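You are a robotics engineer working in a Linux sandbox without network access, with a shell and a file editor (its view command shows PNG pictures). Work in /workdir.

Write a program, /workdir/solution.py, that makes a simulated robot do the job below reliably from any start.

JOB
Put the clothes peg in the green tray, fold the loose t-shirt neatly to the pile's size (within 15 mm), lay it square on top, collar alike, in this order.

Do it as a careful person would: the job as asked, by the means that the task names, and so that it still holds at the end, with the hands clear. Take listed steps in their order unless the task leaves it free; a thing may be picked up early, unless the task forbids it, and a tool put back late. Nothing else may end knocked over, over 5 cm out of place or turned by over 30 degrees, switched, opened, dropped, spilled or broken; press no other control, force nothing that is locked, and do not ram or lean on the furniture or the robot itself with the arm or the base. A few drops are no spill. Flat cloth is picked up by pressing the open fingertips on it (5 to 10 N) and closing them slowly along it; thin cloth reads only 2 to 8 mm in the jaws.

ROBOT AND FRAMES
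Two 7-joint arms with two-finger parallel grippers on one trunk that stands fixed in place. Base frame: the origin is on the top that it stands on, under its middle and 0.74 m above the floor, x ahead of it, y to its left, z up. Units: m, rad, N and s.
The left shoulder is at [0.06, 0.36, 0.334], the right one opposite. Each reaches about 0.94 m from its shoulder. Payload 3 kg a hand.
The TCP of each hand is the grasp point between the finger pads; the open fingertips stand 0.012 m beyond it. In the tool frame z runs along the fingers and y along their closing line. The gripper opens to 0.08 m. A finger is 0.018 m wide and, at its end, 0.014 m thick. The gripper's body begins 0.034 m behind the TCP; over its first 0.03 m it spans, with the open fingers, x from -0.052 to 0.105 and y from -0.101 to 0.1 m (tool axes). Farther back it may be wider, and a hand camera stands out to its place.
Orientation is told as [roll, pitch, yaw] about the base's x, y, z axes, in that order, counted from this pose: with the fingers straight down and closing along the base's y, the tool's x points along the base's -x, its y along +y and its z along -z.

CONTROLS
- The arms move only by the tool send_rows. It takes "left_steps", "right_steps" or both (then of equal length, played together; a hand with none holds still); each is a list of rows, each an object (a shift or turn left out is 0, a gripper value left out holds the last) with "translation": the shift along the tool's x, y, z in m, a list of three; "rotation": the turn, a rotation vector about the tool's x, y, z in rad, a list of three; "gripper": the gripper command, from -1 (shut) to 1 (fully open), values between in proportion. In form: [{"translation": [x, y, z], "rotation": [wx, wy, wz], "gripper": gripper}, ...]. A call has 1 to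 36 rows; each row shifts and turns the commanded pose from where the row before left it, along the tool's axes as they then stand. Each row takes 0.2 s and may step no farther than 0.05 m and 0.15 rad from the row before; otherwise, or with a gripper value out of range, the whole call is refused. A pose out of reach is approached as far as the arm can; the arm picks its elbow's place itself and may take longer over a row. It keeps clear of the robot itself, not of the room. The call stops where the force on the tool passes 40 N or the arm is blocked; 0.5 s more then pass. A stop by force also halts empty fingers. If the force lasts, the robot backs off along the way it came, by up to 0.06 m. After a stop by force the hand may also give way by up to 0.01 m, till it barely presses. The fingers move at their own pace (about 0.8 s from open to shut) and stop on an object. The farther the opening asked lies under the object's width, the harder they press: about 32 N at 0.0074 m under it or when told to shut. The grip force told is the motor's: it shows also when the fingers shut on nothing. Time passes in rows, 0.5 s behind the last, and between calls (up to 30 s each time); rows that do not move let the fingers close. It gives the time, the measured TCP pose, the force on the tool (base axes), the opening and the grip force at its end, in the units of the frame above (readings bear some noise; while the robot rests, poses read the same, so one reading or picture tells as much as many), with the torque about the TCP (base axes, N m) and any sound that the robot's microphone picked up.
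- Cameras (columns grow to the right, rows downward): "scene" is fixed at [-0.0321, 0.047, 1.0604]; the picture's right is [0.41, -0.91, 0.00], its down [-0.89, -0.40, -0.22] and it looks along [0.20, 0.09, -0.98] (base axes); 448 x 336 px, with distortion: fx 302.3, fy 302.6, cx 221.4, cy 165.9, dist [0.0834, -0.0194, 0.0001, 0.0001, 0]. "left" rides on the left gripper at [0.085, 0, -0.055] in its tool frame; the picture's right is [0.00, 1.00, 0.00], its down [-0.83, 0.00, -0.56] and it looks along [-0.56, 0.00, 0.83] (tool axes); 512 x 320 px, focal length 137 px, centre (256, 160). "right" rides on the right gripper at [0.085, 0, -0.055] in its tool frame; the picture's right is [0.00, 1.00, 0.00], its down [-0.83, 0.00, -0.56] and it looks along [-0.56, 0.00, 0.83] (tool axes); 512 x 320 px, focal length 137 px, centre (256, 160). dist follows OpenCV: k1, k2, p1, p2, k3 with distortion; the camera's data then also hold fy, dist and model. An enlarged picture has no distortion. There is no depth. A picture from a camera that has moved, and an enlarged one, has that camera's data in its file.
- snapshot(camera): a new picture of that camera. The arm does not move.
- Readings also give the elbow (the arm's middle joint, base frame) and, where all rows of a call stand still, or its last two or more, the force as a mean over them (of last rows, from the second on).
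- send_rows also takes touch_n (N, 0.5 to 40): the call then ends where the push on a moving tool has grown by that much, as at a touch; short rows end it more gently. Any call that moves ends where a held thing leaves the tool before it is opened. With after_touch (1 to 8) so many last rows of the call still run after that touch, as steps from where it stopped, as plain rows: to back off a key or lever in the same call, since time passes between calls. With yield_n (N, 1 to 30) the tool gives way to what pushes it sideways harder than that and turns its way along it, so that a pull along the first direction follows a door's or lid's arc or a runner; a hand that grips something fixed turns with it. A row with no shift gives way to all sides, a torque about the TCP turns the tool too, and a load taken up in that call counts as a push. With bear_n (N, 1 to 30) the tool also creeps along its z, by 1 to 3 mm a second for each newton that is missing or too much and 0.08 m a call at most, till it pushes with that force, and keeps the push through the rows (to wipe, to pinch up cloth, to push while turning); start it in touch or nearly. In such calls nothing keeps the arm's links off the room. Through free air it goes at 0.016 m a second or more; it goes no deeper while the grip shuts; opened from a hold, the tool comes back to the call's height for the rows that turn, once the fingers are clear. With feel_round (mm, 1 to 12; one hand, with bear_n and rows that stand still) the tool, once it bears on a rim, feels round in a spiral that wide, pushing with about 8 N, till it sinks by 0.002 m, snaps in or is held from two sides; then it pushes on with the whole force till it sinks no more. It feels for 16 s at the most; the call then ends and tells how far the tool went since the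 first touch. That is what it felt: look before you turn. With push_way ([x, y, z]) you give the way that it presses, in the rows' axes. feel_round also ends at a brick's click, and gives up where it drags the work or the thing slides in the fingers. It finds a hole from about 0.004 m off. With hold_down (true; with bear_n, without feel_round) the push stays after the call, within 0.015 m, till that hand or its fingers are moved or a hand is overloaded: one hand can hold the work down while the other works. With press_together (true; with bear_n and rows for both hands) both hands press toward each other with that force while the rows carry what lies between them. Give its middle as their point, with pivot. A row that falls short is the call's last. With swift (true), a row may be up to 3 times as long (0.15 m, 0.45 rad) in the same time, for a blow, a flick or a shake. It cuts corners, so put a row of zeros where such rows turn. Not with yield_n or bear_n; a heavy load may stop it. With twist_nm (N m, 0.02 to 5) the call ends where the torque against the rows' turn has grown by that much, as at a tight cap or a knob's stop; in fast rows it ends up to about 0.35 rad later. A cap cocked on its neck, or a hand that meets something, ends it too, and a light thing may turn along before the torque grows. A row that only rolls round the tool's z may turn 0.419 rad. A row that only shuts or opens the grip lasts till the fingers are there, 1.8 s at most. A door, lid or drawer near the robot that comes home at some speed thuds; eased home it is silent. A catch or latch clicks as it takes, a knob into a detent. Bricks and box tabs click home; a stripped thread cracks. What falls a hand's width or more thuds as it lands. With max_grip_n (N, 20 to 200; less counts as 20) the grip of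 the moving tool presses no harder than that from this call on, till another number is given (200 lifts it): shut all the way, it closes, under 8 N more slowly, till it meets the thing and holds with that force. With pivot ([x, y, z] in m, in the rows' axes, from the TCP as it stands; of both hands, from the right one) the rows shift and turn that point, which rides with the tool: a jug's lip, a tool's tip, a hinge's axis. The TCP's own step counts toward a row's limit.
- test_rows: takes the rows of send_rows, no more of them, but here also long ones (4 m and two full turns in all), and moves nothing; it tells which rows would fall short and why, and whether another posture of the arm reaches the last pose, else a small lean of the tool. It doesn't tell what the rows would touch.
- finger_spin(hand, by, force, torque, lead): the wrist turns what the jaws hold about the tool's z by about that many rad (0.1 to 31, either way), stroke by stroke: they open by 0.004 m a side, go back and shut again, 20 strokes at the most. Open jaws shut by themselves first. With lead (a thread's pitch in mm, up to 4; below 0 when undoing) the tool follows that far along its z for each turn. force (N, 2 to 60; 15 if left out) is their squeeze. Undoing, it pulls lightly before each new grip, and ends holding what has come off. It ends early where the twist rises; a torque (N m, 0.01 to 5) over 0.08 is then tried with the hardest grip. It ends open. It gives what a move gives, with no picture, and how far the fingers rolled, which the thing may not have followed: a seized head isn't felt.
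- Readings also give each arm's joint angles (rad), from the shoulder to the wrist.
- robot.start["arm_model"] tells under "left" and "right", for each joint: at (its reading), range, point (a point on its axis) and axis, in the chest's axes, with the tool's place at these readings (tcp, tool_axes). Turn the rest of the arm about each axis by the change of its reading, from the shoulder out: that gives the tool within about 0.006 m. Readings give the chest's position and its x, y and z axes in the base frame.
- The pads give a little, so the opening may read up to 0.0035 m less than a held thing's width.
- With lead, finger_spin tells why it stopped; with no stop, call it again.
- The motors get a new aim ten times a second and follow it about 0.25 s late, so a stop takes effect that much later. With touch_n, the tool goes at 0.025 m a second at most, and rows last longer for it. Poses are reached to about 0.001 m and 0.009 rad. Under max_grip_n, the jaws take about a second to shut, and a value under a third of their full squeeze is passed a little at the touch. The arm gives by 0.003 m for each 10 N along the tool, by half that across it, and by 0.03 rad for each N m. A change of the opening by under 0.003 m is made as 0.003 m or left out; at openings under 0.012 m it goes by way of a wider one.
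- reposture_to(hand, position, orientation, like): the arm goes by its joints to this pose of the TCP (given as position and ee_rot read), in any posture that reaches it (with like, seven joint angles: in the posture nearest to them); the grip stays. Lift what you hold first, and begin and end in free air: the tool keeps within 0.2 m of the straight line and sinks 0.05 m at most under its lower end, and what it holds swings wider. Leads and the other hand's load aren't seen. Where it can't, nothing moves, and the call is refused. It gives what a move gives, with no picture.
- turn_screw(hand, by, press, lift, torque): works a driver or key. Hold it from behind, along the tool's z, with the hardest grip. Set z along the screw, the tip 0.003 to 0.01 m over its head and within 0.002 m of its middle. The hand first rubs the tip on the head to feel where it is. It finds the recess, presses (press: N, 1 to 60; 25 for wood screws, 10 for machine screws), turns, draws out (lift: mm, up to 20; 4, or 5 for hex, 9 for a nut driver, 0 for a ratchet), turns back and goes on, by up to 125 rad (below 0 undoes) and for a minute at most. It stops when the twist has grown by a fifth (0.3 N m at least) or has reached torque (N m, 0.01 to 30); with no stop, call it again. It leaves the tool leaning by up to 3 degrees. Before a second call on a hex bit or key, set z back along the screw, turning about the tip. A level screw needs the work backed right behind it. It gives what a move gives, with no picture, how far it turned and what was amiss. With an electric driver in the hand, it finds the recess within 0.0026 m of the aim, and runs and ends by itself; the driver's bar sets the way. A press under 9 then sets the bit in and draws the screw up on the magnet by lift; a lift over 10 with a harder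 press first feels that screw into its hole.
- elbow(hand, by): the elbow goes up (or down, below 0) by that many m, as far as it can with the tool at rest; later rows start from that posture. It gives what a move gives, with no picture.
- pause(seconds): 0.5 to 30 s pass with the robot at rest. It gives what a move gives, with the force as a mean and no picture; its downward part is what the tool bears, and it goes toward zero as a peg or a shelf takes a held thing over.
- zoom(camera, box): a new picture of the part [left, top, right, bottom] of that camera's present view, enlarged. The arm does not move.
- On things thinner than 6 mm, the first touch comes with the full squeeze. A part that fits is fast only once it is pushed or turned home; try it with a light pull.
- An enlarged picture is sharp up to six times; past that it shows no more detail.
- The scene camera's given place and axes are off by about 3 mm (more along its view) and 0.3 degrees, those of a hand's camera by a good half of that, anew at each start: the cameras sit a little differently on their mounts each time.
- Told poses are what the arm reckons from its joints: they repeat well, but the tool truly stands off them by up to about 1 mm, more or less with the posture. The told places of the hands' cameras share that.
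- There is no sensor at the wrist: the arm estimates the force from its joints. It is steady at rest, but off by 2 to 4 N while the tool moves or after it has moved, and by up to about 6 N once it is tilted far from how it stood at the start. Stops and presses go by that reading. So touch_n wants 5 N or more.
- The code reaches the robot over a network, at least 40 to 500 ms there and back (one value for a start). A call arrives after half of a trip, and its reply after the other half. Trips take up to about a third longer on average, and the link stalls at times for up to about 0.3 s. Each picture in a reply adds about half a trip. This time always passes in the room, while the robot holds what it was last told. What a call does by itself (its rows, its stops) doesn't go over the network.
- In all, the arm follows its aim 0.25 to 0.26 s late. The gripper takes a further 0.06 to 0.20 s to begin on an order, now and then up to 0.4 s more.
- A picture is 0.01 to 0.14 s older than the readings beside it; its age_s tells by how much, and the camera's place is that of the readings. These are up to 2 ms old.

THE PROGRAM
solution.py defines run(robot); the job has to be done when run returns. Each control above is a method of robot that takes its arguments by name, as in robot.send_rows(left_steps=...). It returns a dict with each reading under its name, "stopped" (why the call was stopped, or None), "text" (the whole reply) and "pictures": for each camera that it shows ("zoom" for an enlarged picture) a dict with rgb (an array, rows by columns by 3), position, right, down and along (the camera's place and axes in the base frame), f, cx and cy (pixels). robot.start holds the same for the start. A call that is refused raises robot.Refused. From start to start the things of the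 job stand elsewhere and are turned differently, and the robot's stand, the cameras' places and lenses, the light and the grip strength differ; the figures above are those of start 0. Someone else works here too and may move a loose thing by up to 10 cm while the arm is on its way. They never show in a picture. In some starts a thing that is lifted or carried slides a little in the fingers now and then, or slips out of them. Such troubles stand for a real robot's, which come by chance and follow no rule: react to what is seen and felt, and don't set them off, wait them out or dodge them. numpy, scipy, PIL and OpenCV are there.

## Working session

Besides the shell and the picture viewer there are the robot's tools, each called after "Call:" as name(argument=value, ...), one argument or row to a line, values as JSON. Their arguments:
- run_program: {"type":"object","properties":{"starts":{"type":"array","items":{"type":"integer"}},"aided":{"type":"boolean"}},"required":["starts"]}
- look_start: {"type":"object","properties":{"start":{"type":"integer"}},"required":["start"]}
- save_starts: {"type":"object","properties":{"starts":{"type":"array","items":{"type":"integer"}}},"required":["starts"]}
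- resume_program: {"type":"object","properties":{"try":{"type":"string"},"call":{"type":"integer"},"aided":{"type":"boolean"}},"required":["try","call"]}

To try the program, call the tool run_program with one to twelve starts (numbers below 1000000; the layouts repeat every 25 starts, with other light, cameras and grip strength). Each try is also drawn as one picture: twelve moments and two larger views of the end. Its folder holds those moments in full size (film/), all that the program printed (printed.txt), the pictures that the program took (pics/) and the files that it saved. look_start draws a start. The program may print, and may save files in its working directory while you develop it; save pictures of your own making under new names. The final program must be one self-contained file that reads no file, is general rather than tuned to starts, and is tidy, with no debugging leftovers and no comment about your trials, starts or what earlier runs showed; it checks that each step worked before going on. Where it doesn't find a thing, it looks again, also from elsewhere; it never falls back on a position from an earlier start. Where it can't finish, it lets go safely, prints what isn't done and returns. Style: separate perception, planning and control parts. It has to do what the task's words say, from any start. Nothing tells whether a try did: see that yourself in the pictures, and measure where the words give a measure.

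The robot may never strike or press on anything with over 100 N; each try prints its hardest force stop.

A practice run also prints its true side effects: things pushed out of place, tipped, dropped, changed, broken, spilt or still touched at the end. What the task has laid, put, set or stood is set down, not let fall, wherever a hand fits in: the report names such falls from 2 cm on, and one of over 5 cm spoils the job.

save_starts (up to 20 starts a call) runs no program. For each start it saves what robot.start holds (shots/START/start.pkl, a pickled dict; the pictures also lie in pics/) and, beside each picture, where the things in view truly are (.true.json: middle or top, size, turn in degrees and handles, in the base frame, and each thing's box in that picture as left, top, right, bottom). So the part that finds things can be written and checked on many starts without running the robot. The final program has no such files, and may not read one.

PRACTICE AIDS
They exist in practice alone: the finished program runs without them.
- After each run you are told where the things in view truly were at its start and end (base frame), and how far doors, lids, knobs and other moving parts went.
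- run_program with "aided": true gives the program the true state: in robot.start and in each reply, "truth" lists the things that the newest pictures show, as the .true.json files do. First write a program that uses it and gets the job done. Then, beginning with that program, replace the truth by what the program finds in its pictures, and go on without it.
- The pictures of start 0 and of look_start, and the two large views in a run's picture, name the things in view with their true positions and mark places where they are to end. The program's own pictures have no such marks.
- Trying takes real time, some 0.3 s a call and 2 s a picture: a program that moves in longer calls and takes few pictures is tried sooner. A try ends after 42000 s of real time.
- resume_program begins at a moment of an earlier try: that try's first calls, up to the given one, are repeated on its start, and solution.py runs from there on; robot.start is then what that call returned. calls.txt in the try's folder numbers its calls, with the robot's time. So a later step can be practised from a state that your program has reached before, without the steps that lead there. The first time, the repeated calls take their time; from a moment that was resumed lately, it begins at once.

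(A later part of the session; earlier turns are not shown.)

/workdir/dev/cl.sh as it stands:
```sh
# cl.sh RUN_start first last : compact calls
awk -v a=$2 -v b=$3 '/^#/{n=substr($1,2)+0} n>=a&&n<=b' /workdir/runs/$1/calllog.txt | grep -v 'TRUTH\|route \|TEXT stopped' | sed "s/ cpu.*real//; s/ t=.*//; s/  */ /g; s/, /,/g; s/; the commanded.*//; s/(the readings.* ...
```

```bash
cd /workdir; cat src/70_job.py
```

```text
# ================================================================ the job

LOAD_HEIGHT, STACKING_LOSS = 0.03, 0.004
SIDE_SPRING_BACK = np.array([(0.008, -0.002), (0.007, 0.003)])  # of each side fold, at the hem and at the sleeve


class Job:
    def __init__(self, robot):
        chest = np.array(robot.start["chest position"])
        self.planner = ArmPlanner({hand: Arm(hand, robot.start["arm_model"][hand], chest) for hand in HANDS}, None)
        self.robot, self.hands = robot, Hands(robot, self.planner)
        self.undone = ["put the peg in the tray", "fold the t-shirt neatly and lay it on the pile"]
        self.shirt_spot = self.work_spot = self.workplace = self.held = self.tray_home = None
        self.load = 0.0

    @property
    def room(self):
        return self.planner.room

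    def do(self):
        self.survey()
        self.put_peg_in_tray()
        del self.undone[0]
        for tolerance in (0.012, 0.012, 0.013, 0.015, 0.025):
            if self.attempt(self.fold_and_stack, tolerance):
                del self.undone[0]
                return
        raise Trouble("the t-shirt did not come out neat")

    def attempt(self, step, *arguments):
        """Runs a step. If it goes wrong, sets down what is held and returns None."""
        try:
            return step(*arguments)
        except Trouble:
            self.hands.set_down(self.work_spot)
            return None

    # ---------------------------------------------------------------- finding things

    def look_round(self):
        """Pictures to all sides, taken by rolling the wrists; an elbow that stands back is first brought forward."""
        pictures = []
        for hand in HANDS:
            if self.hands.joints()[hand][1] < -0.5:
                self.hands.play({hand: [self.hands.pose(hand) + [0.07, 0, 0, 0, 0, 0]]}, step=0.015)
            for roll in (1.3, -0.8, -2.85):
                if self.hands.reposture(hand, np.r_[self.hands.joints()[hand][:6], roll]):
                    pictures.append(self.hands.call("snapshot", camera=hand)["pictures"][hand])
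        return pictures

    def search_spots(self):
        """Places from which the table in reach can be searched."""
        spots = area_points(Box(self.room.table.centre, self.room.table.angle, self.room.table.size - 0.4), 0.3)
        spots = spots[np.max([self.room.ease(hand, spots) for hand in HANDS], 0) > -0.05]
        return list(spots[np.argsort(dist(spots, (0.35, 0.0)))])

    def survey(self):
        pictures = list(self.robot.start["pictures"].values()) + self.look_round()
        further = None
        while True:
            survey = Survey(pictures)
            table = survey.table()
            tray_spot, spots = survey.tray_spot(table), survey.cloth_spots(table)
            rough = Box(np.mean(spots or [WORK_AREA.centre], 0), 0.0, (0.2, 0.2), PILE_HEIGHT)
            self.planner.room = Room(table, rough, rough, [])
            if tray_spot is not None and len(spots) == 2 and self.identify(table, tray_spot, spots, pictures):
                return
            further = self.search_spots() if further is None else further
            if not further:
                raise Trouble("the tray, the pile and the loose t-shirt were not all found")
            pictures.append(self.hands.look(further.pop(0), 0.4))

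    def identify(self, table, tray_spot, spots, pictures):
        """Looks closely at the tray and at the two patches of cloth, of which the squarer one is the pile."""
        pictures += [self.hands.look(spot, 0.26) for spot in (*spots, tray_spot)]
        tray = find_tray(pictures[-1], tray_spot)
        boxes = [find_pile(picture, spot) for picture, spot in zip(pictures[-3:], spots)]
        which = int(boxes[1][1] > boxes[0][1])
        pile, fill = boxes[which]
        if tray is None or fill < 0.83:
            return False
        self.shirt_spot = spots[1 - which]
        known = [tray, pile, around(self.shirt_spot, 0.22)]
        self.planner.room = Room(table, pile, tray, Survey(pictures).other_things(table, known))
        self.work_spot = spread_places(self.room, 1, False).best()[0][0].world([0.16, 0])
        return True

    def see_shirt(self, radius=0.31, z=0.004):
        """The loose shirt, whole if that can be."""
        cloth, spots = None, [self.shirt_spot, *self.search_spots()]
        for tries in range(len(spots)):
            spot = cloth.centre if cloth else spots[tries]
            cloth = find_cloth(self.hands.look(spot, radius + 0.04 * tries), spot, self.room, z)
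            if cloth and (cloth.whole or tries >= 2):
                self.shirt_spot = cloth.centre
                return cloth
        raise Trouble("the loose t-shirt was not found")

    def see_pile(self, expected):
        """Finds the pile again, whose size and whose collar's end are known."""
        for radius in (0.22, 0.3, 0.36):
            box, fill = find_pile(self.hands.look(expected.centre, radius), expected.centre, PILE_HEIGHT + self.load)
            if fill > 0.75:
                period = math.pi if box.size[0] > 1.1 * box.size[1] else math.pi / 2
                likely = expected.angle + 0.4 * wrap(self.room.pile.angle - expected.angle)
                self.room.pile = moved(expected, box.centre, likely + wrap(box.angle - likely, period))
                return box
        raise Trouble("the pile was not found again")

    # ---------------------------------------------------------------- the peg

    def peg_in(self, picture, spot, size):
        free = lambda points: (np.minimum(self.room.fixed_gap(points), self.room.pile.gap(points)) > 0.005) & (
            self.room.table.gap(points) < -0.01)
        return find_peg(picture, around(spot, size), free)

    def peg_is_in_tray(self):
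        picture = self.hands.look(self.room.tray.centre, 0.17)
        tray = self.room.tray = find_tray(picture, self.room.tray.centre) or self.room.tray
        peg = find_peg(picture, around(tray.centre, 0.25), lambda points: tray.gap(points) < -0.01, 0.004)
        return peg is not None and tray.gap(peg.corners()).max() < 0.004

    def put_peg_in_tray(self):
        for spot in 2 * [self.shirt_spot, self.work_spot, *self.search_spots()]:
            peg = self.peg_in(self.hands.look(spot, 0.36), spot, 0.75)
            if peg and self.attempt(self.move_peg, peg) and self.peg_is_in_tray():
                return
        if not self.peg_is_in_tray():
            raise Trouble("the peg was not found or could not be moved")

    def move_peg(self, peg):
        """Carries the peg to the tray or, if no hand reaches both, to where the other hand can take it over."""
        try:
            return self.carry_peg(peg, self.room.tray)
        except NoRoom:
            self.carry_peg(peg, handover_place(self.room, self.see_shirt()))
            return False

    def carry_peg(self, peg, place):
        hands = self.hands
        for _ in range(4):
            move, route, idle = self.planner.choose(peg_moves(self.planner, peg, place), enough=0.004)
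            (hand, path), aimed = next(iter(route.items())), peg
            hands.hover(route, idle)
            picture = hands.picture(hand, aimed.centre, 0.15)
            peg = self.peg_in(picture, aimed.centre, 0.14) or self.peg_in(picture, aimed.centre, 0.32)
            if peg is None:
                return False
            if dist(peg.centre, aimed.centre) < 0.012 and abs(wrap(peg.angle - aimed.angle, math.pi)) < 0.2:
                break
        path[:4, :2] += peg.centre - aimed.centre
        if not hands.descend(route, 0.034, touch_n=12) or hands.shut({hand: 0.0}) or hands.opening(hand) > 0.025:
            hands.set_opening([hand], 0.04)
            raise Trouble("the fingers got no hold of the peg")
        hands.carry({hand: path[3:5]}, move.step)
        if place is self.room.tray:
            self.room.tray = find_tray(hands.picture(hand, place.centre, 0.2), place.centre) or place
            path[4:, :2] += self.room.tray.centre - place.centre
            path[4:, 5] += np.clip(wrap(self.room.tray.angle - place.angle, math.pi), -0.5, 0.5)
        hands.carry({hand: [raised(path[5], path[5, 2] + 0.04)]}, move.step)
        hands.play({hand: [path[5]]}, step=0.01, touch_n=6)
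        hands.let_go(move, route)
        return True

    # ---------------------------------------------------------------- making room

    def see_tray(self, expected):
        self.room.tray = find_tray(self.hands.look(expected.centre, 0.22), expected.centre) or self.room.tray
        return self.room.tray

    def slide_tray(self, goal):
        """Slides the tray to a goal. Returns whether it is there."""
        tray = self.see_tray(self.room.tray)
        for _ in range(4):
            if dist(tray.centre, goal.centre) < 0.015 and abs(wrap(tray.angle - goal.angle, math.pi)) < 0.2:
                return True
            self.hands.drag(*self.planner.choose(tray_moves(tray, goal))[1:], 0.045)
            tray = self.see_tray(goal)
        return False

    def slide_pile(self, *ways):
        """Slides the pile to a goal, each stroke in the first of the ways that is open. Returns whether it is there."""
        for _ in range(14):
            if ways[0].miss() < 1:
                break
            for sliding in ways:
                with contextlib.suppress(NoRoom):
                    expected, route, idle = sliding.next_stroke()
                    if isinstance(sliding, Pushing):
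                        self.hands.push(route, idle)
                    else:
                        self.hands.drag(route, idle, 0.075, self.load)
                    break
            else:
                break
            self.see_pile(expected)
        return ways[0].miss() < 1.3

    def drag_pile(self, goal, cloth):
        return self.slide_pile(Dragging(self.planner, goal, (0.012, 0.08), cloth))

    def return_pile(self):
        """Puts the pile back where it stood; pressing on a shirt that lies on it is the last resort."""
        if not self.load:
            return self.drag_pile(self.room.pile_home, self.see_shirt().outline)
        return self.slide_pile(*[way(self.planner, self.room.pile_home, (0.024, 0.24)) for way in (Pushing, Dragging)])

    def make_room(self):
        if self.load and not any(self.attempt(self.take_off_pile) for _ in range(3)):
            raise Trouble("the t-shirt could not be taken off the pile again")
        cloth = self.see_shirt(0.26)
        aside = None if self.tray_home else tray_parking_place(self.room, cloth)
        if aside:
            self.tray_home = self.see_tray(self.room.tray)
            self.attempt(self.slide_tray, aside)
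        self.attempt(self.drag_pile, parking_place(self.room, cloth.outline), cloth.outline)
        self.workplace = Workplace(self.planner)

    def check_pile(self):
        """Looks where the pile is. If somebody has moved it, it belongs there from now on."""
        old = self.room.pile
        self.see_pile(old)
        if dist(self.room.pile.centre, old.centre) > 0.04 > dist(old.centre, self.room.pile_home.centre):
            self.room.pile_home = self.room.pile

    # ---------------------------------------------------------------- spreading the shirt

    def hang_frames(self, near):
        order = sorted(HANDS, key=lambda hand: -dist(SHOULDER[hand], self.room.pile_home.centre))
        return {hand: hang_places(self.room, hand, near).best()[0][0] for hand in order}

    def hang(self, moves):
        """Lifts the shirt with one hand and lets its end trail on the table. Returns that hand."""
        move, route = self.hands.take(moves, enough=0.0)
        (holder, path), = self.hands.refit(move, route).items()
        self.hands.carry({holder: path[:-2]}, move.step)
        return holder

    def take_off_pile(self):
        """Lifts the shirt off the pile, by a part that lies beside it if there is one, and puts it on the table."""
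        pile, frames = self.room.pile, self.hang_frames(self.work_spot)
        beside = find_cloth(self.hands.look(pile.centre, 0.36), pile.centre, self.room)
        if beside and beside.size > 0.012:
            grips = [pinch_pose(self.room, corner, 0.0) for corner in fresh_corners(beside, [pile.centre])]
        else:
            grips = [pose(pile.world([0.06, across]), pile.height + PINCH_HEIGHT + 0.005, pile.angle) for across in (0.06, -0.06)]
        self.hang(hang_move(hand, grip, frames[hand]) for grip in grips for hand in frames)
        self.load, self.shirt_spot = 0.0, self.work_spot
        self.hands.set_down(self.work_spot)
        return True

    def hang_and_spread(self, cloth, failures):
        """Lets the shirt hang from a corner, takes its lowest point with the other hand and lays it out between them."""
        frames = self.hang_frames(self.workplace.spreading[0][0].centre)
        corners = fresh_corners(cloth, self.held or [cloth.centre])
        holder = self.hang(hang_move(hand, pinch_pose(self.room, corner, turn), frames[hand])
                           for corner in corners[failures % len(corners):] + corners for hand in frames
                           for turn in PINCH_TURNS if self.room.ease(hand, corner.point) > -0.06)
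        spot = frames[holder].world([0.06, 0])
        tail = find_cloth(self.hands.look(spot, 0.19, holder), spot, self.room)
        if tail is None:
            raise Trouble("the t-shirt did not hang from the hand")
        held, tip = self.hands.pose(holder), tail_corner(tail, direction(frames[holder].angle))
        grips = [{holder: held, OTHER[holder]: pinch_pose(self.room, tip, turn)} for turn in PINCH_TURNS]
        self.spread(grips, dist(tip.point, held[:2]) + held[2] - 0.03, staying=self.hands.joints([holder]))
        return "hung"

    def spread(self, grips, span, **choice):
        moves = (spread_move(two, span, *place) for two in grips for place in self.workplace.spreading)
        self.note_landing(self.hands.handle(moves, **choice))

    def note_landing(self, move):
        self.shirt_spot, self.held = move.landing_spot(), [path[-1, :2] for path in move.paths.values()]

    def spread_by(self, corners):
        """Takes two corners of the lying shirt and lays it out between them."""
        pairs = sorted(itertools.permutations(corners), key=lambda two: -self.room.pair_ease(two[0].point, two[1].point))
        grips = [{hand: pinch_pose(self.room, corner, turn) for hand, corner, turn in zip(HANDS, pairs[0], turns)}
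                 for turns in itertools.product(PINCH_TURNS, repeat=2)]
        self.spread(grips, dist(corners[0].point, corners[1].point) + 0.02)
        return "spread"

    def lay_by_hem(self, hem, face_up, may_turn=True):
        """Lays the shirt face down by its hem where it can be folded."""
        inward, face = unit(left_of(hem[1] - hem[0])), -1 if face_up else 1
        try:
            move, route = self.hands.take(
                hem_move(*hem[::side * face], inward, frame, side) for frame, side in 2 * self.workplace.folding)
        except NoRoom:
            if may_turn:
                return self.lay_by_hem(*self.turn_hem(hem, inward, face_up), may_turn=False)
            raise
        self.hands.lay(move, route)
        self.note_landing(move)
        return "laid"

    def turn_hem(self, hem, inward, face_up):
        """Puts the hem down where either hand reaches either corner. Returns it, and whether the face is now up."""
        grabs = sorted((1, -1), key=lambda grab: -self.room.pair_ease(*hem[::grab]))
        options = {hem_move(*hem[::grab], inward, frame, side, RUMPLED_LENGTH): (frame, face_up == (grab == side))
                   for grab in grabs for frame, side in 2 * self.workplace.swapping}
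        move = self.hands.handle(options)
        self.note_landing(move)
        frame, face_up = options[move]
        hem = corners_near(self.see_shirt(0.25), hem_corners(frame, 1))
        if hem is None:
            raise Trouble("the hem did not stay where it was put")
        return hem, face_up

    def lay_flat(self):
        """Works the shirt till it lies flat and face down. Returns its shape."""
        done, self.held = [], None
        for _ in range(16):
            cloth = self.see_shirt()
            hem = cloth.hem()
            if hem and done[-1:] == ["laid"] and not cloth.shows_print:
                if lies_flat(spread_shape(cloth, hem), 0.012 + 0.002 * done.count("uneven")):
                    return spread_shape(cloth, hem)
                done.append("uneven")
            since = list(itertools.takewhile(lambda step: step != "hung", reversed(done)))
            if hem and since[:1] == ["uneven"] and since.count("uneven") == 2:
                done.append(self.attempt(self.spread_by, outer_corners(cloth, spread_shape(cloth, hem))))
            elif hem and len(since) < 12 and since.count(None) < 3:
                done.append(self.attempt(self.lay_by_hem, hem, cloth.shows_print))
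            elif done and since in ([], ["spread"]) and cloth.size > UNFURLED_AREA:
                done.append(self.attempt(self.spread_by, sleeve_tips(cloth, self.held)))
            else:
                done.append(self.attempt(self.hang_and_spread, cloth, since.count(None)))
        raise Trouble("the t-shirt could not be laid flat")

    # ---------------------------------------------------------------- folding and stacking

    def fold(self, shape, moves, middle, radius, z):
        """Makes a fold and measures the shirt, now round that middle. A try that left it as it was is made again."""
        for _ in range(3):
            done = self.attempt(self.hands.handle, 2 * moves)
            self.shirt_spot = shape.at(*middle)
            cloth = self.see_shirt(radius, z)
            if done:
                return Shape(cloth.outline, shape.frame.centre, shape.frame.angle)
            if np.abs(cloth.depth(shape.outline)).max() > 0.02:
                break
        raise Trouble("a fold could not be made")

    def fold_sides(self, flat, width):
        """Folds both sides of the flat shirt in; the second makes up for the first. Returns the strip."""
        first, second = width / 2 - SIDE_SPRING_BACK
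        shape = self.fold(flat, side_fold_moves(self.room, flat, 1, first), (SHIRT_LENGTH / 2, -0.04), 0.28, 0.004)
        misses = np.array([shape.edge(1, *part).mean() for part in ((0.015, 0.05), (0.27, 0.36))]) - first
        if np.abs(misses).max() > 0.025:
            raise Trouble("the first side was not folded in straight")
        moves = side_fold_moves(self.room, shape, -1, np.where(misses > 0, 0.6, 0.4) * misses - second)
        return self.fold(shape, moves, (SHIRT_LENGTH / 2, 0), 0.26, 0.008).centred(0.03, 0.36)

    def fold_across(self, strip, length):
        """Folds the strip's collar end over. Returns the folded shirt, face up and measured from its fold."""
        folded = self.fold(strip, cross_fold_moves(strip, length), (0.08, 0), 0.2, 0.014)
        fold = folded.at(np.median(folded.end(1, -0.07, 0.07)), 0)
        return Shape(folded.outline, fold, folded.frame.angle + math.pi).centred(0.03, 0.17)

    def stack(self, package):
        """Lays the folded shirt on the pile, which is first slid up to it."""
        self.check_pile()
        if not self.drag_pile(stacking_place(package, self.room.pile), package.outline):
            raise Trouble("the pile could not be brought to the folded t-shirt")
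        move, route = self.hands.take(3 * stack_moves(package, self.room.pile), enough=0.005)
        self.load = LOAD_HEIGHT
        self.hands.lay(move, route)

    def fold_and_stack(self, tolerance):
        self.make_room()
        length, width = np.minimum(self.room.pile.size, LARGEST_FOLD)
        strip = self.fold_sides(self.lay_flat(), width - 0.005)
        if strip_fault(strip, width) > tolerance:
            raise Trouble("the sides were not folded in neatly")
        package = self.fold_across(strip, length + STACKING_LOSS)
        if package_fault(package, length + STACKING_LOSS, width) > tolerance:
            raise Trouble("the t-shirt was not folded across neatly")
        self.stack(package)
        fault = stack_fault(self.hands.look(self.room.pile.centre, 0.24, highest=0.24), self.room.pile)
        self.attempt(self.return_pile)
        return fault < tolerance + 0.003

    def finish(self):
        """Lets go of everything and puts the pile and the tray back where they were."""
        if self.work_spot is not None:
            self.hands.set_down(self.work_spot)
            if not any(self.attempt(self.return_pile) for _ in range(2)):
                print("Not done: put the pile back in its place.")
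            if self.tray_home and not any(self.attempt(self.slide_tray, self.tray_home) for _ in range(2)):
                print("Not done: put the tray back in its place.")


def run(robot):
    job = Job(robot)
    try:
        job.do()
    except (Trouble, robot.Refused) as trouble:
        print(f"Not done: {', '.join(job.undone)} ({trouble}).")
    job.finish()
```

```bash
cd /workdir; cut -c1-230 runs/062_start123/log.txt | grep -v 'cloth Cloth\|choose\|shut' | head -70
```

```text
[17 1m] reposture_to REFUSED it found no way there; nothing moved
[18 1m] reposture_to REFUSED it found no way there; nothing moved
[18 1m] reposture_to REFUSED it found no way there; nothing moved
[19 1m] reposture_to REFUSED it found no way there; nothing moved
[27 1m] reposture_to REFUSED it found no way there; nothing moved
[28 1m] reposture_to REFUSED it found no way there; nothing moved
[28 1m] reposture_to REFUSED it found no way there; nothing moved
[29 1m] reposture_to REFUSED it found no way there; nothing moved
[33 1m] < peg_in Box([0.174 0.013],108,[0.074 0.011])
[33 1m] > carry_peg  Box([0.174 0.013],108,[0.074 0.011]) Box([ 0.517 -0.31 ],126,[0.13 0.1 ])
[37 1m] < peg_in Box([0.176 0.01 ],107,[0.074 0.011])
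[47 1m] < carry_peg True
[51 2m] < peg_is_in_tray True
[51 2m] > fold_and_stack  0.012
[51 2m] reposture_to REFUSED it found no way there; nothing moved
[52 2m] reposture_to REFUSED it found no way there; nothing moved
[56 2m] < parking_place Box([ 0.319 -0.425],44,[0.225 0.187])
[56 2m] > drag_pile  Box([ 0.319 -0.425],44,[0.225 0.187]) 
[56 2m] < drag_pile True
[60 2m] > hang_and_spread  Cloth([ 0.259 -0.185],area 0.032,print False,whole True) 0
[60 2m] < rehearsed ((Box([ 0.26 -0.18],60,[0. 0.]),1),(Box([ 0.5  -0.16],140,[0. 0.]),-1))
[80 13m] < hang_and_spread hung
[82 13m] reposture_to REFUSED it found no way there; nothing moved
[82 13m] reposture_to REFUSED it found no way there; nothing moved
[90 14m] > hang_and_spread  Cloth([0.328 0.059],area 0.080,print False,whole True) 0
[109 21m] < hang_and_spread hung
[111 21m] reposture_to REFUSED it found no way there; nothing moved
[112 21m] reposture_to REFUSED it found no way there; nothing moved
[112 21m] reposture_to REFUSED it found no way there; nothing moved
[113 21m] reposture_to REFUSED it found no way there; nothing moved
[120 21m] > spread_by  (Corner([0.634 0.001],1.0),Corner([ 0.148 -0.101],1.8))
[132 26m] < spread_by spread
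[141 26m] > spread_by  (Corner([ 0.635 -0.005],1.2),Corner([ 0.138 -0.083],2.2))
[153 32m] < spread_by spread
[159 32m] > hang_and_spread  Cloth([ 0.33  -0.021],area 0.086,print False,whole True) 0
[180 41m] < hang_and_spread hung
[190 41m] > spread_by  (Corner([0.437 0.119],2.3),Corner([ 0.436 -0.2  ],1.7))
[202 45m] < spread_by spread
[208 46m] > lay_by_hem  ([ 0.153 -0.183],[ 0.423 -0.227]) True
[208 47m] < rehearsed ((Box([0.265 0.175],290,[0. 0.]),-1),(Box([0.253 0.163],295,[0. 0.]),-1),(Box([0.253 0.163],295,[0. 0.]),1))
[208 47m] reposture_to REFUSED it found no way there; nothing moved
[209 47m] reposture_to REFUSED it found no way there; nothing moved
[209 47m] reposture_to REFUSED it found no way there; nothing moved
[210 47m] reposture_to REFUSED it found no way there; nothing moved
[210 47m] reposture_to REFUSED it found no way there; nothing moved
[211 47m] reposture_to REFUSED it found no way there; nothing moved
[224 49m] < lay_by_hem laid
[230 49m] flat? False Shape(Box([0.25  0.202],-68,[0. 0.])) neck [ 0.415 -0.005] sides [0.155 0.159 0.225 0.146 0.15  0.208]
[230 49m] > lay_by_hem  ([0.402 0.241],[0.115 0.144]) False
[243 53m] < lay_by_hem laid
[246 53m] reposture_to REFUSED it found no way there; nothing moved
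[246 53m] reposture_to REFUSED it found no way there; nothing moved
[247 53m] reposture_to REFUSED it found no way there; nothing moved
[247 53m] reposture_to REFUSED it found no way there; nothing moved
[248 53m] reposture_to REFUSED it found no way there; nothing moved
[248 53m] reposture_to REFUSED it found no way there; nothing moved
[248 53m] reposture_to REFUSED it found no way there; nothing moved
[248 53m] reposture_to REFUSED it found no way there; nothing moved
[249 53m] reposture_to REFUSED it found no way there; nothing moved
[249 53m] reposture_to REFUSED it found no way there; nothing moved
[249 53m] reposture_to REFUSED it found no way there; nothing moved
[249 53m] reposture_to REFUSED it found no way there; nothing moved
[250 53m] reposture_to REFUSED it found no way there; nothing moved
[250 53m] reposture_to REFUSED it found no way there; nothing moved
[250 53m] reposture_to REFUSED it found no way there; nothing moved
[250 53m] reposture_to REFUSED it found no way there; nothing moved
[251 53m] reposture_to REFUSED it found no way there; nothing moved
[251 53m] reposture_to REFUSED it found no way there; nothing moved
[251 53m] reposture_to REFUSED it found no way there; nothing moved
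[251 53m] reposture_to REFUSED it found no way there; nothing moved
```

```bash
cd /workdir/dev; J=" " C=230 sh cl.sh 062_start123 240 256; cut -c1-260 ../runs/062_start123/log.txt | grep -v 'cloth Cloth\|choose\|shut\|REFUSED' | sed -n '34,50p'
```

```text
#240 send_rows 20 38.2s
 left p=[0.39,0.2099,0.022] rot=[-0.024,0.15,0.063] F=[-2.7,1.7,-0.2] w=0.0034 g=16.9 J=[0.37,0.309,0.068,2.709,0.29,0.253,0.215]
 right p=[0.1335,0.0861,0.0199] rot=[0.068,0.23,0.297] F=[1.1,-0.3,1.0] w=0.0036 g=6.9 J=[1.152,0.447,0.225,2.457,0.44,0.328,0.646]
#241 send_rows 1 42.1s
 left p=[0.39,0.2098,0.0221] rot=[-0.023,0.15,0.063] F=[-2.0,2.4,-0.5] w=0.0183 g=0.1 J=[0.374,0.309,0.066,2.709,0.29,0.255,0.218]
 right p=[0.1332,0.086,0.0195] rot=[0.077,0.229,0.298] F=[-0.5,0.1,0.6] w=0.0176 g=0.0 J=[1.143,0.449,0.236,2.461,0.45,0.318,0.637]
#242 send_rows 3 12.2s
 left p=[0.3774,0.2378,0.0221] rot=[-0.12,0.14,0.028] F=[-1.2,1.1,-0.9] w=0.0183 g=0.1 J=[0.101,0.291,0.272,2.78,0.492,0.185,-0.087]
 right p=[0.1218,0.1151,0.0214] rot=[0.18,0.38,0.183] F=[-0.1,-0.1,0.8] w=0.0176 g=0.3 J=[0.979,0.513,0.398,2.379,0.716,0.351,0.496]
#243 send_rows 5 11.4s
 left p=[0.3746,0.238,0.1366] rot=[-0.157,0.11,0.141] F=[-1.2,3.1,-1.7] w=0.0183 g=0.0 J=[0.115,-0.192,0.248,2.883,0.496,0.517,0.068]
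 right p=[0.1233,0.1106,0.1332] rot=[0.384,0.543,-0.108] F=[1.0,0.7,0.0] w=0.0176 g=0.1 J=[0.77,0.166,0.607,2.531,1.367,0.459,0.312]
[243 53m] < lay_by_hem laid
#244 send_rows 3 4.0s
 left p=[0.3747,0.1683,0.2] rot=[-0.156,0.108,0.141] F=[-0.2,1.7,0.0] w=0.0183 g=0.1 J=[0.176,-0.328,0.344,2.786,0.464,0.714,0.293]
#245 send_rows 2 0.7s
 right p=[0.1233,0.1106,0.1974] rot=[0.382,0.543,-0.106] F=[-0.5,1.1,-0.8] w=0.0176 g=0.1 J=[0.754,-0.049,0.6,2.566,1.229,0.609,0.524]
#246 reposture_to left 2.1s
 left p=[0.3773,-0.0878,0.4792] rot=[0.002,0.249,-0.953] F=[-0.4,-0.4,-0.9] w=0.0183 g=0.0 J=[0.932,0.147,0.024,1.466,-0.003,1.78,0.003]
[246 53m] reposture_to REFUSED it found no way there; nothing moved
[246 53m] reposture_to REFUSED it found no way there; nothing moved
#247 reposture_to left 1.3s
 left p=[0.3756,-0.0853,0.3003] rot=[0.0,0.0,-0.953] F=[0.0,1.5,-0.9] w=0.0183 g=0.1 J=[0.906,0.026,0.049,2.121,-0.002,0.995,0.003]
[247 53m] reposture_to REFUSED it found no way there; nothing moved
[247 53m] reposture_to REFUSED it found no way there; nothing moved
#248 reposture_to right 2.0s
 right p=[0.1177,0.1159,0.3003] rot=[0.0,0.0,0.363] F=[-1.5,0.0,-0.7] w=0.0176 g=0.0 J=[1.407,-0.166,0.042,2.346,0.007,0.962,1.08]
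[248 53m] reposture_to REFUSED it found no way there; nothing moved
[248 53m] reposture_to REFUSED it found no way there; nothing moved
[248 53m] reposture_to REFUSED it found no way there; nothing moved
[248 53m] reposture_to REFUSED it found no way there; nothing moved
#249 reposture_to right 0.9s
 right p=[0.1182,0.1157,0.2997] rot=[0.0,0.0,0.687] F=[-0.2,0.5,-0.2] w=0.0176 g=0.0 J=[1.419,-0.166,0.03,2.347,0.007,0.96,0.756]
[249 53m] reposture_to REFUSED it found no way there; nothing moved
[249 53m] reposture_to REFUSED it found no way there; nothing moved
[249 53m] reposture_to REFUSED it found no way there; nothing moved
[249 53m] reposture_to REFUSED it found no way there; nothing moved
#250 reposture_to right 0.8s
 right p=[0.1178,0.1158,0.2995] rot=[0.0,0.0,0.918] F=[-0.6,0.1,0.7] w=0.0176 g=0.0 J=[1.428,-0.166,0.021,2.347,0.005,0.96,0.529]
[250 53m] reposture_to REFUSED it found no way there; nothing moved
[250 53m] reposture_to REFUSED it found no way there; nothing moved
[250 53m] reposture_to REFUSED it found no way there; nothing moved
[250 53m] reposture_to REFUSED it found no way there; nothing moved
#251 reposture_to right 0.8s
 right p=[0.118,0.1158,0.2999] rot=[0.0,0.0,1.077] F=[-0.5,0.2,-0.5] w=0.0176 g=0.0 J=[1.435,-0.166,0.014,2.346,0.003,0.962,0.368]
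[251 53m] reposture_to REFUSED it found no way there; nothing moved
[251 53m] reposture_to REFUSED it found no way there; nothing moved
[251 53m] reposture_to REFUSED it found no way there; nothing moved
[251 53m] reposture_to REFUSED it found no way there; nothing moved
#252 reposture_to right 0.7s
 right p=[0.1181,0.1157,0.2996] rot=[0.0,0.0,1.194] F=[-1.4,0.9,0.3] w=0.0176 g=0.1 J=[1.438,-0.166,0.01,2.346,0.002,0.962,0.253]
[252 53m] reposture_to REFUSED it found no way there; nothing moved
[252 53m] reposture_to REFUSED it found no way there; nothing moved
#253 reposture_to left 1.3s
 left p=[0.3777,-0.0881,0.4792] rot=[-0.002,0.25,-0.955] F=[0.9,0.5,0.2] w=0.0183 g=0.0 J=[0.888,0.148,0.072,1.463,-0.007,1.782,0.005]
[253 53m] reposture_to REFUSED it found no way there; nothing moved
#254 reposture_to right 0.9s
 right p=[0.2346,0.0866,0.3005] rot=[0.002,0.002,0.98] F=[-2.0,-0.3,0.7] w=0.0176 g=0.0 J=[1.183,-0.166,0.014,2.344,0.003,0.963,0.215]
[254 53m] reposture_to REFUSED it found no way there; nothing moved
#255 reposture_to left 0.6s
 left p=[0.3777,-0.088,0.4791] rot=[-0.002,0.251,-0.955] F=[1.1,0.6,0.1] w=0.0183 g=0.0 J=[0.888,0.148,0.072,1.463,-0.007,1.782,0.005]
[255 53m] reposture_to REFUSED it found no way there; nothing moved
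[255 53m] reposture_to REFUSED it found no way there; nothing moved
[255 53m] reposture_to REFUSED it found no way there; nothing moved
#256 reposture_to left 0.9s
 left p=[0.3849,-0.0985,0.3869] rot=[0.0,0.129,-0.955] F=[0.7,1.6,0.3] w=0.0183 g=0.2 J=[0.876,0.091,0.082,1.789,-0.007,1.391,0.005]
[256 53m] reposture_to REFUSED it found no way there; nothing moved
[256 53m] reposture_to REFUSED it found no way there; nothing moved
[268 53m] TRANSIT -0.004 {'left': array([ 0.376, -0.086,  0.407,  0.001,  0.249, -0.952]), 'right': array([ 0.235,  0.157,  0.3  , -0.   , -0.001,  0.981])} {'right': array([ 0.407, -0.597,  0.3  ,  0.   ,  0.   , -0.6  ]), 'left': array([ 0.376, -0.085,  0.40
[271 53m] ! fold_and_stack the arms found no free way
[271 53m] > set_down  [ 0.34  -0.041]
[273 53m] > fold_and_stack  0.013
[273 53m] TRANSIT 0.0 {'left': array([ 0.376, -0.085,  0.407,  0.001,  0.246, -0.948]), 'right': array([ 0.186,  0.107,  0.3  , -0.   , -0.   ,  0.983])} {'right': array([ 0.407, -0.597,  0.3  ,  0.   ,  0.   , -0.6  ]), 'left': array([ 0.376, -0.085,  0.407, 
[280 53m] TRANSIT -0.004 {'left': array([ 0.376, -0.086,  0.408, -0.001,  0.249, -0.955]), 'right': array([0.238, 0.026, 0.3  , 0.001, 0.001, 0.892])} {'right': array([ 0.407, -0.597,  0.3  ,  0.   ,  0.   , -0.6  ]), 'left': array([ 0.376, -0.085,  0.407,  0.
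[282 53m] TRANSIT -0.012 {'left': array([ 0.377, -0.085,  0.408,  0.001,  0.249, -0.955]), 'right': array([ 0.259, -0.014,  0.301,  0.006,  0.004,  0.703])} {'right': array([ 0.407, -0.597,  0.3  ,  0.   ,  0.   , -0.6  ]), 'left': array([ 0.376, -0.085,  0.40
[286 53m] TRANSIT -0.02 {'left': array([ 0.375, -0.087,  0.3  ,  0.   ,  0.   , -0.959]), 'right': array([ 0.116,  0.036,  0.3  ,  0.003, -0.003,  1.072])} {'right': array([ 0.407, -0.597,  0.3  ,  0.   ,  0.   , -0.6  ]), 'left': array([ 0.376, -0.085,  0.407
[287 54m] ! fold_and_stack the arms found no free way
[287 54m] > set_down  [ 0.34  -0.041]
[289 54m] > fold_and_stack  0.015
[306 54m] ! fold_and_stack the arms found no free way
[306 54m] > set_down  [ 0.34  -0.041]
[308 54m] > fold_and_stack  0.025
[324 55m] ! fold_and_stack the arms found no free way
[324 55m] > set_down  [ 0.34  -0.041]
[326 55m] GAVE UP the t-shirt did not come out neat
```

```bash
cd /workdir; cut -c1-250 runs/062_start124/log.txt | grep -v 'cloth Cloth\|choose\|shut' | uniq -c -f2 | head -90
```

```text
      1 [28 1m] < peg_in Box([0.203 0.082],155,[0.074 0.011])
      1 [28 1m] > carry_peg  Box([0.203 0.082],155,[0.074 0.011]) Box([ 0.42  -0.244],133,[0.129 0.099])
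     14 [28 1m] reposture_to REFUSED it found no way there; nothing moved
      1 [38 1m] TRANSIT 0.0 {'left': array([ 0.489,  0.067,  0.3  ,  0.001,  0.002, -0.599]), 'right': array([ 0.503, -0.242,  0.3  , -0.003,  0.001,  1.116])} {'left': array([ 0.489,  0.066,  0.3  ,  0.   , -0.   , -0.6  ]), 'right': array([0.203, 0.082, 0.
     10 [40 1m] reposture_to REFUSED it found no way there; nothing moved
      1 [45 1m] TRANSIT -0.004 {'left': array([ 0.49 ,  0.067,  0.3  ,  0.   , -0.004, -0.425]), 'right': array([ 0.433, -0.087,  0.299, -0.003,  0.003,  1.324])} {'left': array([ 0.489,  0.066,  0.3  ,  0.   , -0.   , -0.6  ]), 'right': array([0.203, 0.082,
      1 [47 1m] TRANSIT -0.012 {'left': array([ 0.44 ,  0.117,  0.301, -0.001,  0.004, -0.926]), 'right': array([ 0.433, -0.087,  0.299, -0.001,  0.001,  1.815])} {'left': array([ 0.489,  0.066,  0.3  ,  0.   , -0.   , -0.6  ]), 'right': array([0.203, 0.082,
      4 [49 2m] reposture_to REFUSED it found no way there; nothing moved
      1 [50 2m] TRANSIT -0.02 {'left': array([ 0.489,  0.067,  0.3  , -0.   ,  0.   , -0.6  ]), 'right': array([ 0.433, -0.088,  0.299, -0.003,  0.003,  1.462])} {'left': array([ 0.489,  0.066,  0.3  ,  0.   , -0.   , -0.6  ]), 'right': array([0.203, 0.082, 
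      1 [51 2m] ! carry_peg the arms found no free way
      1 [55 2m] > carry_peg  Box([0.203 0.082],155,[0.074 0.011]) Box([0.32 0.07],0,[0.074 0.011])
      1 [59 2m] < peg_in Box([0.206 0.083],154,[0.074 0.011])
      1 [67 2m] < carry_peg True
      1 [72 2m] < peg_in Box([0.314 0.072],-179,[0.074 0.011])
      1 [72 2m] > carry_peg  Box([0.314 0.072],-179,[0.074 0.011]) Box([ 0.42  -0.244],133,[0.129 0.099])
      1 [76 2m] < peg_in Box([0.313 0.07 ],-179,[0.074 0.011])
      1 [86 3m] < carry_peg True
      1 [91 3m] < peg_is_in_tray True
      1 [91 3m] > fold_and_stack  0.012
      1 [109 3m] < parking_place Box([ 0.285 -0.44 ],43,[0.224 0.186])
      1 [109 3m] > drag_pile  Box([ 0.285 -0.44 ],43,[0.224 0.186]) 
      1 [109 3m] < drag_pile True
      1 [113 3m] > hang_and_spread  Cloth([ 0.151 -0.134],area 0.031,print False,whole True) 0
      1 [113 4m] < rehearsed ((Box([0.14 0.  ],340,[0. 0.]),1),(Box([0.16 0.06],330,[0. 0.]),1))
      1 [133 15m] < hang_and_spread hung
      1 [139 15m] > hang_and_spread  Cloth([ 0.341 -0.093],area 0.081,print False,whole True) 0
      1 [158 23m] < hang_and_spread hung
      1 [168 23m] > hang_and_spread  Cloth([ 0.332 -0.075],area 0.080,print False,whole True) 0
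      1 [188 33m] < hang_and_spread hung
      1 [198 33m] > hang_and_spread  Cloth([ 0.359 -0.124],area 0.080,print False,whole True) 0
      1 [216 40m] < hang_and_spread hung
      1 [226 40m] > spread_by  (Corner([0.538 0.097],1.7),Corner([ 0.163 -0.117],1.7))
      1 [237 44m] < spread_by spread
      1 [243 44m] > lay_by_hem  ([ 0.164 -0.136],[ 0.393 -0.314]) False
      1 [243 45m] < rehearsed ((Box([0.44 0.15],240,[0. 0.]),1))
      1 [243 45m] < rehearsed ((Box([0.32 0.08],260,[0. 0.]),-1),(Box([ 0.28 -0.16],70,[0. 0.]),1))
      1 [261 48m] > lay_by_hem  ([0.472 0.1  ],[0.187 0.136]) True
      2 [261 48m] ! lay_by_hem there is no room for the arms to make a move
      1 [261 48m] > set_down  [0.26 0.  ]
      1 [266 48m] > lay_by_hem  ([0.47  0.099],[0.186 0.132]) False
      6 [267 48m] reposture_to REFUSED it found no way there; nothing moved
      1 [270 48m] TRANSIT 0.0 {'left': array([ 0.314, -0.081,  0.3  ,  0.001,  0.003, -1.055]), 'right': array([ 0.529, -0.225,  0.3  ,  0.   ,  0.001, -0.153])} {'left': array([ 0.45 ,  0.077,  0.129, -0.006,  0.08 ,  0.066]), 'right': array([ 0.2  ,  0.107
     28 [271 48m] reposture_to REFUSED it found no way there; nothing moved
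      1 [302 50m] > lay_by_hem  ([0.469 0.068],[0.17  0.133]) False
     32 [303 51m] reposture_to REFUSED it found no way there; nothing moved
      2 [318 51m] ! lay_by_hem the arms found no free way
      1 [318 51m] > set_down  [0.26 0.  ]
      1 [324 51m] > lay_by_hem  ([0.468 0.067],[0.17  0.132]) False
     10 [325 51m] reposture_to REFUSED it found no way there; nothing moved
      1 [330 51m] TRANSIT 0.0 {'left': array([ 0.446,  0.047,  0.129, -0.141,  0.266,  0.175]), 'right': array([ 0.439, -0.079,  0.301,  0.002, -0.001,  1.59 ])} {'left': array([ 0.447,  0.047,  0.129, -0.14 ,  0.268,  0.17 ]), 'right': array([ 0.182,  0.105
     24 [332 51m] reposture_to REFUSED it found no way there; nothing moved
      1 [360 55m] > lay_by_hem  ([0.464 0.084],[0.168 0.129]) False
     32 [361 55m] reposture_to REFUSED it found no way there; nothing moved
      2 [398 56m] ! lay_by_hem the arms found no free way
      1 [398 56m] > set_down  [0.26 0.  ]
      1 [404 56m] > hang_and_spread  Cloth([ 0.298 -0.051],area 0.098,print False,whole True) 3
      4 [414 59m] reposture_to REFUSED it found no way there; nothing moved
      1 [416 60m] TRANSIT 0.0 {'left': array([ 0.158,  0.116,  0.217,  0.52 ,  0.444, -0.551]), 'right': array([ 0.358, -0.128,  0.169,  0.087,  0.053,  1.85 ])} {'right': array([ 0.314, -0.106,  0.129,  0.13 ,  0.057,  2.072])} 2
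      1 [417 60m] TRANSIT -0.004 {'left': array([ 0.158,  0.116,  0.217,  0.52 ,  0.444, -0.551]), 'right': array([ 0.428, -0.129,  0.28 ,  0.091,  0.05 ,  1.845])} {'right': array([ 0.314, -0.106,  0.129,  0.13 ,  0.057,  2.072])} 2
      1 [417 60m] TRANSIT -0.012 {'left': array([ 0.158,  0.116,  0.217,  0.52 ,  0.444, -0.551]), 'right': array([ 0.428, -0.129,  0.28 ,  0.091,  0.05 ,  1.845])} {'right': array([ 0.314, -0.106,  0.129,  0.13 ,  0.057,  2.072])} 2
      1 [417 60m] TRANSIT -0.02 {'left': array([ 0.158,  0.116,  0.217,  0.52 ,  0.444, -0.551]), 'right': array([ 0.428, -0.129,  0.28 ,  0.091,  0.05 ,  1.845])} {'right': array([ 0.314, -0.106,  0.129,  0.13 ,  0.057,  2.072])} 2
      1 [417 60m] ! hang_and_spread the arms found no free way
      1 [417 60m] > set_down  [0.26 0.  ]
      1 [427 62m] > hang_and_spread  Cloth([ 0.231 -0.004],area 0.035,print False,whole True) 4
      1 [436 64m] ! hang_and_spread there is no room for the arms to make a move
      1 [436 64m] > set_down  [0.26 0.  ]
      1 [445 65m] > hang_and_spread  Cloth([ 0.255 -0.044],area 0.041,print False,whole True) 5
      1 [465 72m] < hang_and_spread hung
      1 [471 72m] > lay_by_hem  ([0.259 0.182],[ 0.101 -0.089]) True
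      1 [490 74m] > lay_by_hem  ([0.466 0.068],[0.168 0.121]) False
      4 [491 74m] reposture_to REFUSED it found no way there; nothing moved
      1 [493 74m] TRANSIT 0.0 {'left': array([ 0.502,  0.082,  0.3  , -0.002, -0.001, -0.561]), 'right': array([ 0.47 , -0.157,  0.299, -0.003,  0.003,  1.415])} {'left': array([ 0.445,  0.047,  0.129,  0.271,  0.004, -0.143]), 'right': array([0.18 , 0.094, 
      1 [494 74m] TRANSIT -0.004 {'left': array([ 0.432,  0.082,  0.3  , -0.   , -0.003, -0.561]), 'right': array([ 0.47 , -0.157,  0.3  , -0.004,  0.001,  1.41 ])} {'left': array([ 0.445,  0.047,  0.129,  0.271,  0.004, -0.143]), 'right': array([0.18 , 0.09
      4 [495 74m] reposture_to REFUSED it found no way there; nothing moved
      1 [496 74m] TRANSIT -0.012 {'left': array([ 0.444,  0.046,  0.129,  0.271,  0.005, -0.145]), 'right': array([ 0.508, -0.216,  0.299,  0.003, -0.002,  1.579])} {'left': array([ 0.445,  0.047,  0.129,  0.271,  0.004, -0.143]), 'right': array([0.18 , 0.09
      8 [498 74m] reposture_to REFUSED it found no way there; nothing moved
      1 [502 74m] TRANSIT -0.02 {'left': array([ 0.445,  0.047,  0.299, -0.003,  0.   , -0.412]), 'right': array([ 0.457, -0.108,  0.3  ,  0.001, -0.   ,  1.826])} {'left': array([ 0.445,  0.047,  0.129,  0.271,  0.004, -0.143]), 'right': array([0.18 , 0.094
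      2 [503 74m] ! lay_by_hem the arms found no free way
      1 [503 74m] > set_down  [0.26 0.  ]
      1 [509 75m] > lay_by_hem  ([0.466 0.064],[0.167 0.121]) False
      8 [509 75m] reposture_to REFUSED it found no way there; nothing moved
      1 [512 75m] TRANSIT 0.0 {'left': array([ 0.445,  0.043,  0.129,  0.216, -0.218,  0.126]), 'right': array([ 0.469, -0.157,  0.3  ,  0.005, -0.003,  1.44 ])} {'left': array([ 0.445,  0.043,  0.129,  0.216, -0.212,  0.124]), 'right': array([0.18 , 0.094, 
      6 [514 75m] reposture_to REFUSED it found no way there; nothing moved
      1 [517 75m] TRANSIT -0.004 {'left': array([ 0.446,  0.113,  0.3  ,  0.003,  0.002, -0.227]), 'right': array([ 0.408, -0.051,  0.3  ,  0.002,  0.002,  1.953])} {'left': array([ 0.445,  0.043,  0.129,  0.216, -0.212,  0.124]), 'right': array([0.18 , 0.09
     20 [519 75m] reposture_to REFUSED it found no way there; nothing moved
      1 [544 77m] > lay_by_hem  ([0.473 0.077],[0.173 0.135]) False
      4 [545 77m] reposture_to REFUSED it found no way there; nothing moved
      1 [547 77m] TRANSIT 0.0 {'left': array([ 0.452,  0.056,  0.129,  0.185, -0.223,  0.106]), 'right': array([ 0.48 , -0.154,  0.301, -0.001,  0.   ,  1.198])} {'left': array([ 0.451,  0.057,  0.129,  0.185, -0.22 ,  0.109]), 'right': array([ 0.185,  0.108
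     36 [549 77m] reposture_to REFUSED it found no way there; nothing moved
      2 [564 78m] ! lay_by_hem the arms found no free way
```

```bash
cd /workdir; ls runs/062_start123 runs/062_start123/film; cat dev/lib.py; cat dev/truthroom.py; cat src/10_geom.py
```

```text
runs/062_start123:
calllog.txt
calls.txt
film
film.png
log.txt
looks.pkl
pics
printed.txt
solution.py
transit.pkl

runs/062_start123/film:
00_0s.png
01_28s.png
02_52s.png
03_91s.png
04_124s.png
05_170s.png
06_218s.png
07_283s.png
08_358s.png
09_503s.png
10_618s.png
11_750s.png
import sys,time,glob,os; sys.path.insert(0,'/workdir/dev')
exec(''.join(open(f).read() for f in sorted(glob.glob('/workdir/src/[1-7]0_*.py'))))
from util import topview,loadpic,grid,pickle,json
from truthroom import truth_room
np.set_printoptions(precision=3,suppress=True,linewidth=200)
def true_room(n):
    r=truth_room(n); a=heading(r['along'])
    table=Box(r['along']*(r['s0']+r['s1'])/2+r['back']*(r['front_t']+r['back_t']+0.015)/2,a,(r['s1']-r['s0'],r['back_t']+0.015-r['front_t']))
    return Room(table,Box(r['pile']['centre'][:2],math.radians(r['pile']['yaw']+90),(0.229,0.189),0.042),Box(r['tray']['centre'][:2],math.radians(r['tray']['yaw']),(0.13,0.10),0.028),[Box(r['sign'],a,(0.21,0.117),0.134)])
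def load_arms(n):
    m=pickle.load(open(f'/workdir/shots/{n%25}/start.pkl','rb'))['arm_model']
    return {h:Arm(h,m[h],np.array([0,0,0.334])) for h in HANDS}
def room_of(L):
    b={k:Box(**v) for k,v in L['boxes'].items()}; room=Room(b['table'],b['pile_home'],b['tray'],[Box(**v) for v in L['others']]); room.pile=b['pile']; return room
def looks_of(d):
    """looks with their pictures"""
    zs=[int(l.split()[0][1:]) for l in open(d+'/calllog.txt') if l.startswith('#') and l.split()[1]=='zoom']
    pics=dict(zip(zs[::-1],sorted(glob.glob(d+'/pics/*_zoom.png'),key=lambda f:-int(os.path.basename(f).split('_')[0]))))
    return [(L,pics[L['n']]) for L in pickle.load(open(d+'/looks.pkl','rb')) if L['n'] in pics]
def tile(L,f,half=0.33,N=220,mark=None,centre=None,text=''):
    p=loadpic(f); c=find_cloth(p,L['spot'],room_of(L),L['z']); cx,cy=centre if centre is not None else c.centre; res=2*half/N
    im=np.ascontiguousarray(topview(p,cx-half,cx+half,cy-half,cy+half,res,L['z'])[:N,:N,::-1]); px=lambda q:(int((cy+half-q[1])/res),int((cx+half-q[0])/res))
    t=L['truth']
    if t:
        for q,col in zip(t['own_corners']+[t['neck']],[(255,0,0)]*2+[(0,160,0)]*2+[(255,0,255)]): cv2.circle(im,px(q),3,col,-1)
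    if mark: mark(im,px,c)
    cv2.putText(im,f"{f.split('start')[1].split('/')[0]}:{L['n']} {text}",(2,12),0,0.45,(0,0,0),1); return im
class Map:
    def __init__(s,room,text,k=280):
        s.k=k; s.im=np.full((int(1.15*k),int(1.6*k),3),120,'u1'); s.poly(room.table.corners(),(235,235,235),True)
        for b,c in [(room.pile_home,(0,120,255)),(room.tray,(0,160,0))]+[(o,(60,60,60)) for o in room.others]: s.poly(b.corners(),c)
        s.dot(room.pile_home.world([0.1,0]),0.01,(0,120,255))
        for p,r in [(POST_FOOT,POST_RADIUS)]+[(b,BASE_RADIUS) for b in SHOULDER.values()]: s.dot(p,r,(0,0,0))
        cv2.putText(s.im,text,(3,15),0,0.5,(0,0,255),1)
    def px(s,p): p=np.asarray(p); return np.stack([(0.8-p[...,1])*s.k,(1.0-p[...,0])*s.k],-1).round().astype('i4')
    def poly(s,p,c,fill=False): cv2.fillPoly(s.im,[s.px(p)],c) if fill else cv2.polylines(s.im,[s.px(p)],True,c,1)
    def dot(s,p,r,c): cv2.circle(s.im,tuple(map(int,s.px(p))),max(1,int(r*s.k)),c,-1)
    def shirt(s,f,c,E=None): E=SHIRT_EDGE[:8] if E is None else E; s.poly(f.world(np.r_[E,E[::-1]*[1,-1]]),c)
exec('def why'+open('/workdir/dev/hooks.py').read().split('def why')[1].split('def _r(')[0])
def parked_room(n):
    room=true_room(n); room.pile=parking_place(room,np.empty((0,2))); return room
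def tell(P,move,part=slice(None)):
    paths,slack=move.in_full(); r,sp=P.route({},{h:p[part] for h,p in paths.items()},slack[part],move.twist); return f'{sp:.3f} '+why(P,{},r)
import json, numpy as np
def truth_room(s):
    t=json.load(open(f'/workdir/shots/{s%25}/pics/000_scene.true.json'))['things']
    for c in ('left','right'):
        t+=json.load(open(f'/workdir/shots/{s%25}/pics/000_{c}.true.json'))['things']
    g=lambda n:[x for x in t if x['name']==n and 'centre' in x]
    pile=max(g('folded orange t-shirt'),key=lambda x:x['centre'][2])
    if s%25==5: sign=dict(centre=[-0.015,0.63,0],yaw=90)
    elif s%25==15: sign=None
    else: sign=g('price sign')[0]
    if sign is None: sign=g('price sign')[0] if g('price sign') else dict(centre=[0.833,-0.326,0],yaw=-45)
    a=np.radians(sign['yaw']); along=np.array([np.cos(a),np.sin(a)]); back=np.array([-along[1],along[0]])
    c=np.array(sign['centre'][:2])
    return dict(along=along,back=back,front_t=c@back-0.635,back_t=c@back+0.12,s0=c@along+0.36-1.45,s1=c@along+0.36,
        sign=c,pile=pile,tray=g('green tray')[0],peg=g('clothes peg')[0],heap=g('orange t-shirt')[0])
if __name__=='__main__':
    for s in range(25):
        r=truth_room(s); f=lambda x:np.round([np.array(x['centre'][:2])@r['along'],np.array(x['centre'][:2])@r['back']],2)
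        print(s,r['along'].round(2),'front %.3f back %.3f'%(r['front_t'],r['back_t']),'pile',f(r['pile']),round(r['pile']['yaw']-np.degrees(np.arctan2(*r['along'][::-1]))),'tray',f(r['tray']),'heap',f(r['heap']))
import collections
import contextlib
import copy
import functools
import heapq
import itertools
import math

import cv2
import numpy as np
from scipy import ndimage, optimize
from scipy.spatial.transform import Rotation

cv2.setNumThreads(1)

HANDS = ("left", "right")
OTHER = {"left": "right", "right": "left"}
SHOULDER = {"left": np.array([0.06, 0.36]), "right": np.array([0.06, -0.36])}
FINGERS_DOWN = np.diag([-1.0, 1.0, -1.0])
FULL_OPENING, TIP_LENGTH = 0.08, 0.012


class Trouble(Exception):
    """A step did not work out; the message says which."""


class NoRoom(Trouble):
    """A step could not be planned; nothing was touched."""


# ================================================================ geometry

def unit(v):
    v = np.asarray(v, float)
    return v / np.maximum(np.linalg.norm(v, axis=-1, keepdims=True), 1e-9)


def heading(v):
    v = np.asarray(v)
    return np.arctan2(v[..., 1], v[..., 0])


def direction(angle):
    return np.stack([np.cos(angle), np.sin(angle)], -1)


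def left_of(v):
    return np.asarray(v)[..., ::-1] * [-1, 1]


def wrap(angle, period=2 * math.pi):
    return (angle + period / 2) % period - period / 2


def dist(a, b):
    return np.linalg.norm(np.asarray(a, float) - b, axis=-1)


def turn_2d(angle):
    c, s = math.cos(angle), math.sin(angle)
    return np.array([[c, -s], [s, c]])


def pose(xy, z, yaw, pitch=0.0, roll=0.0):
    """A hand's pose: x, y, z of the TCP when upright; roll, pitch and yaw about the fingertips."""
    return np.array([xy[0], xy[1], z, roll, pitch, yaw], float)


def poses_of(points, z, yaws, pitch=0.0):
    return np.stack(np.broadcast_arrays(points[..., 0], points[..., 1], z, 0.0, pitch, yaws), -1)


def raised(hand_pose, z):
    return np.r_[hand_pose[:2], z, hand_pose[3:]]


def tool_axes(angles):
    angles = np.asarray(angles, float)
    turns = Rotation.from_euler("xyz", angles.reshape(-1, 3)).as_matrix()
    return turns.reshape(angles.shape + (3,)) @ FINGERS_DOWN


def lean_shift(axes):
    """What has to be added to the TCP of a hand with these axes to get the place in its pose."""
    return TIP_LENGTH * (axes[..., 2] + [0, 0, 1])


class Box:
    """A rectangle on the table: centre, heading of its first axis, size along both axes, height."""

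    def __init__(self, centre, angle, size, height=0.0):
        self.centre, self.angle = np.array(centre, float), float(angle)
        self.size, self.height = np.array(size, float), height

    def local(self, points):
        return (np.asarray(points) - self.centre) @ turn_2d(self.angle)

    def world(self, points):
        return np.asarray(points) @ turn_2d(self.angle).T + self.centre

    def corners(self):
        return self.world(np.array([[1, 1], [-1, 1], [-1, -1], [1, -1]]) * self.size / 2)

    def gap(self, points):
        """Distance from the outline, below 0 inside."""
        over = np.abs(self.local(points)) - self.size / 2
        return np.linalg.norm(np.maximum(over, 0), axis=-1) + np.minimum(over.max(-1), 0)
```

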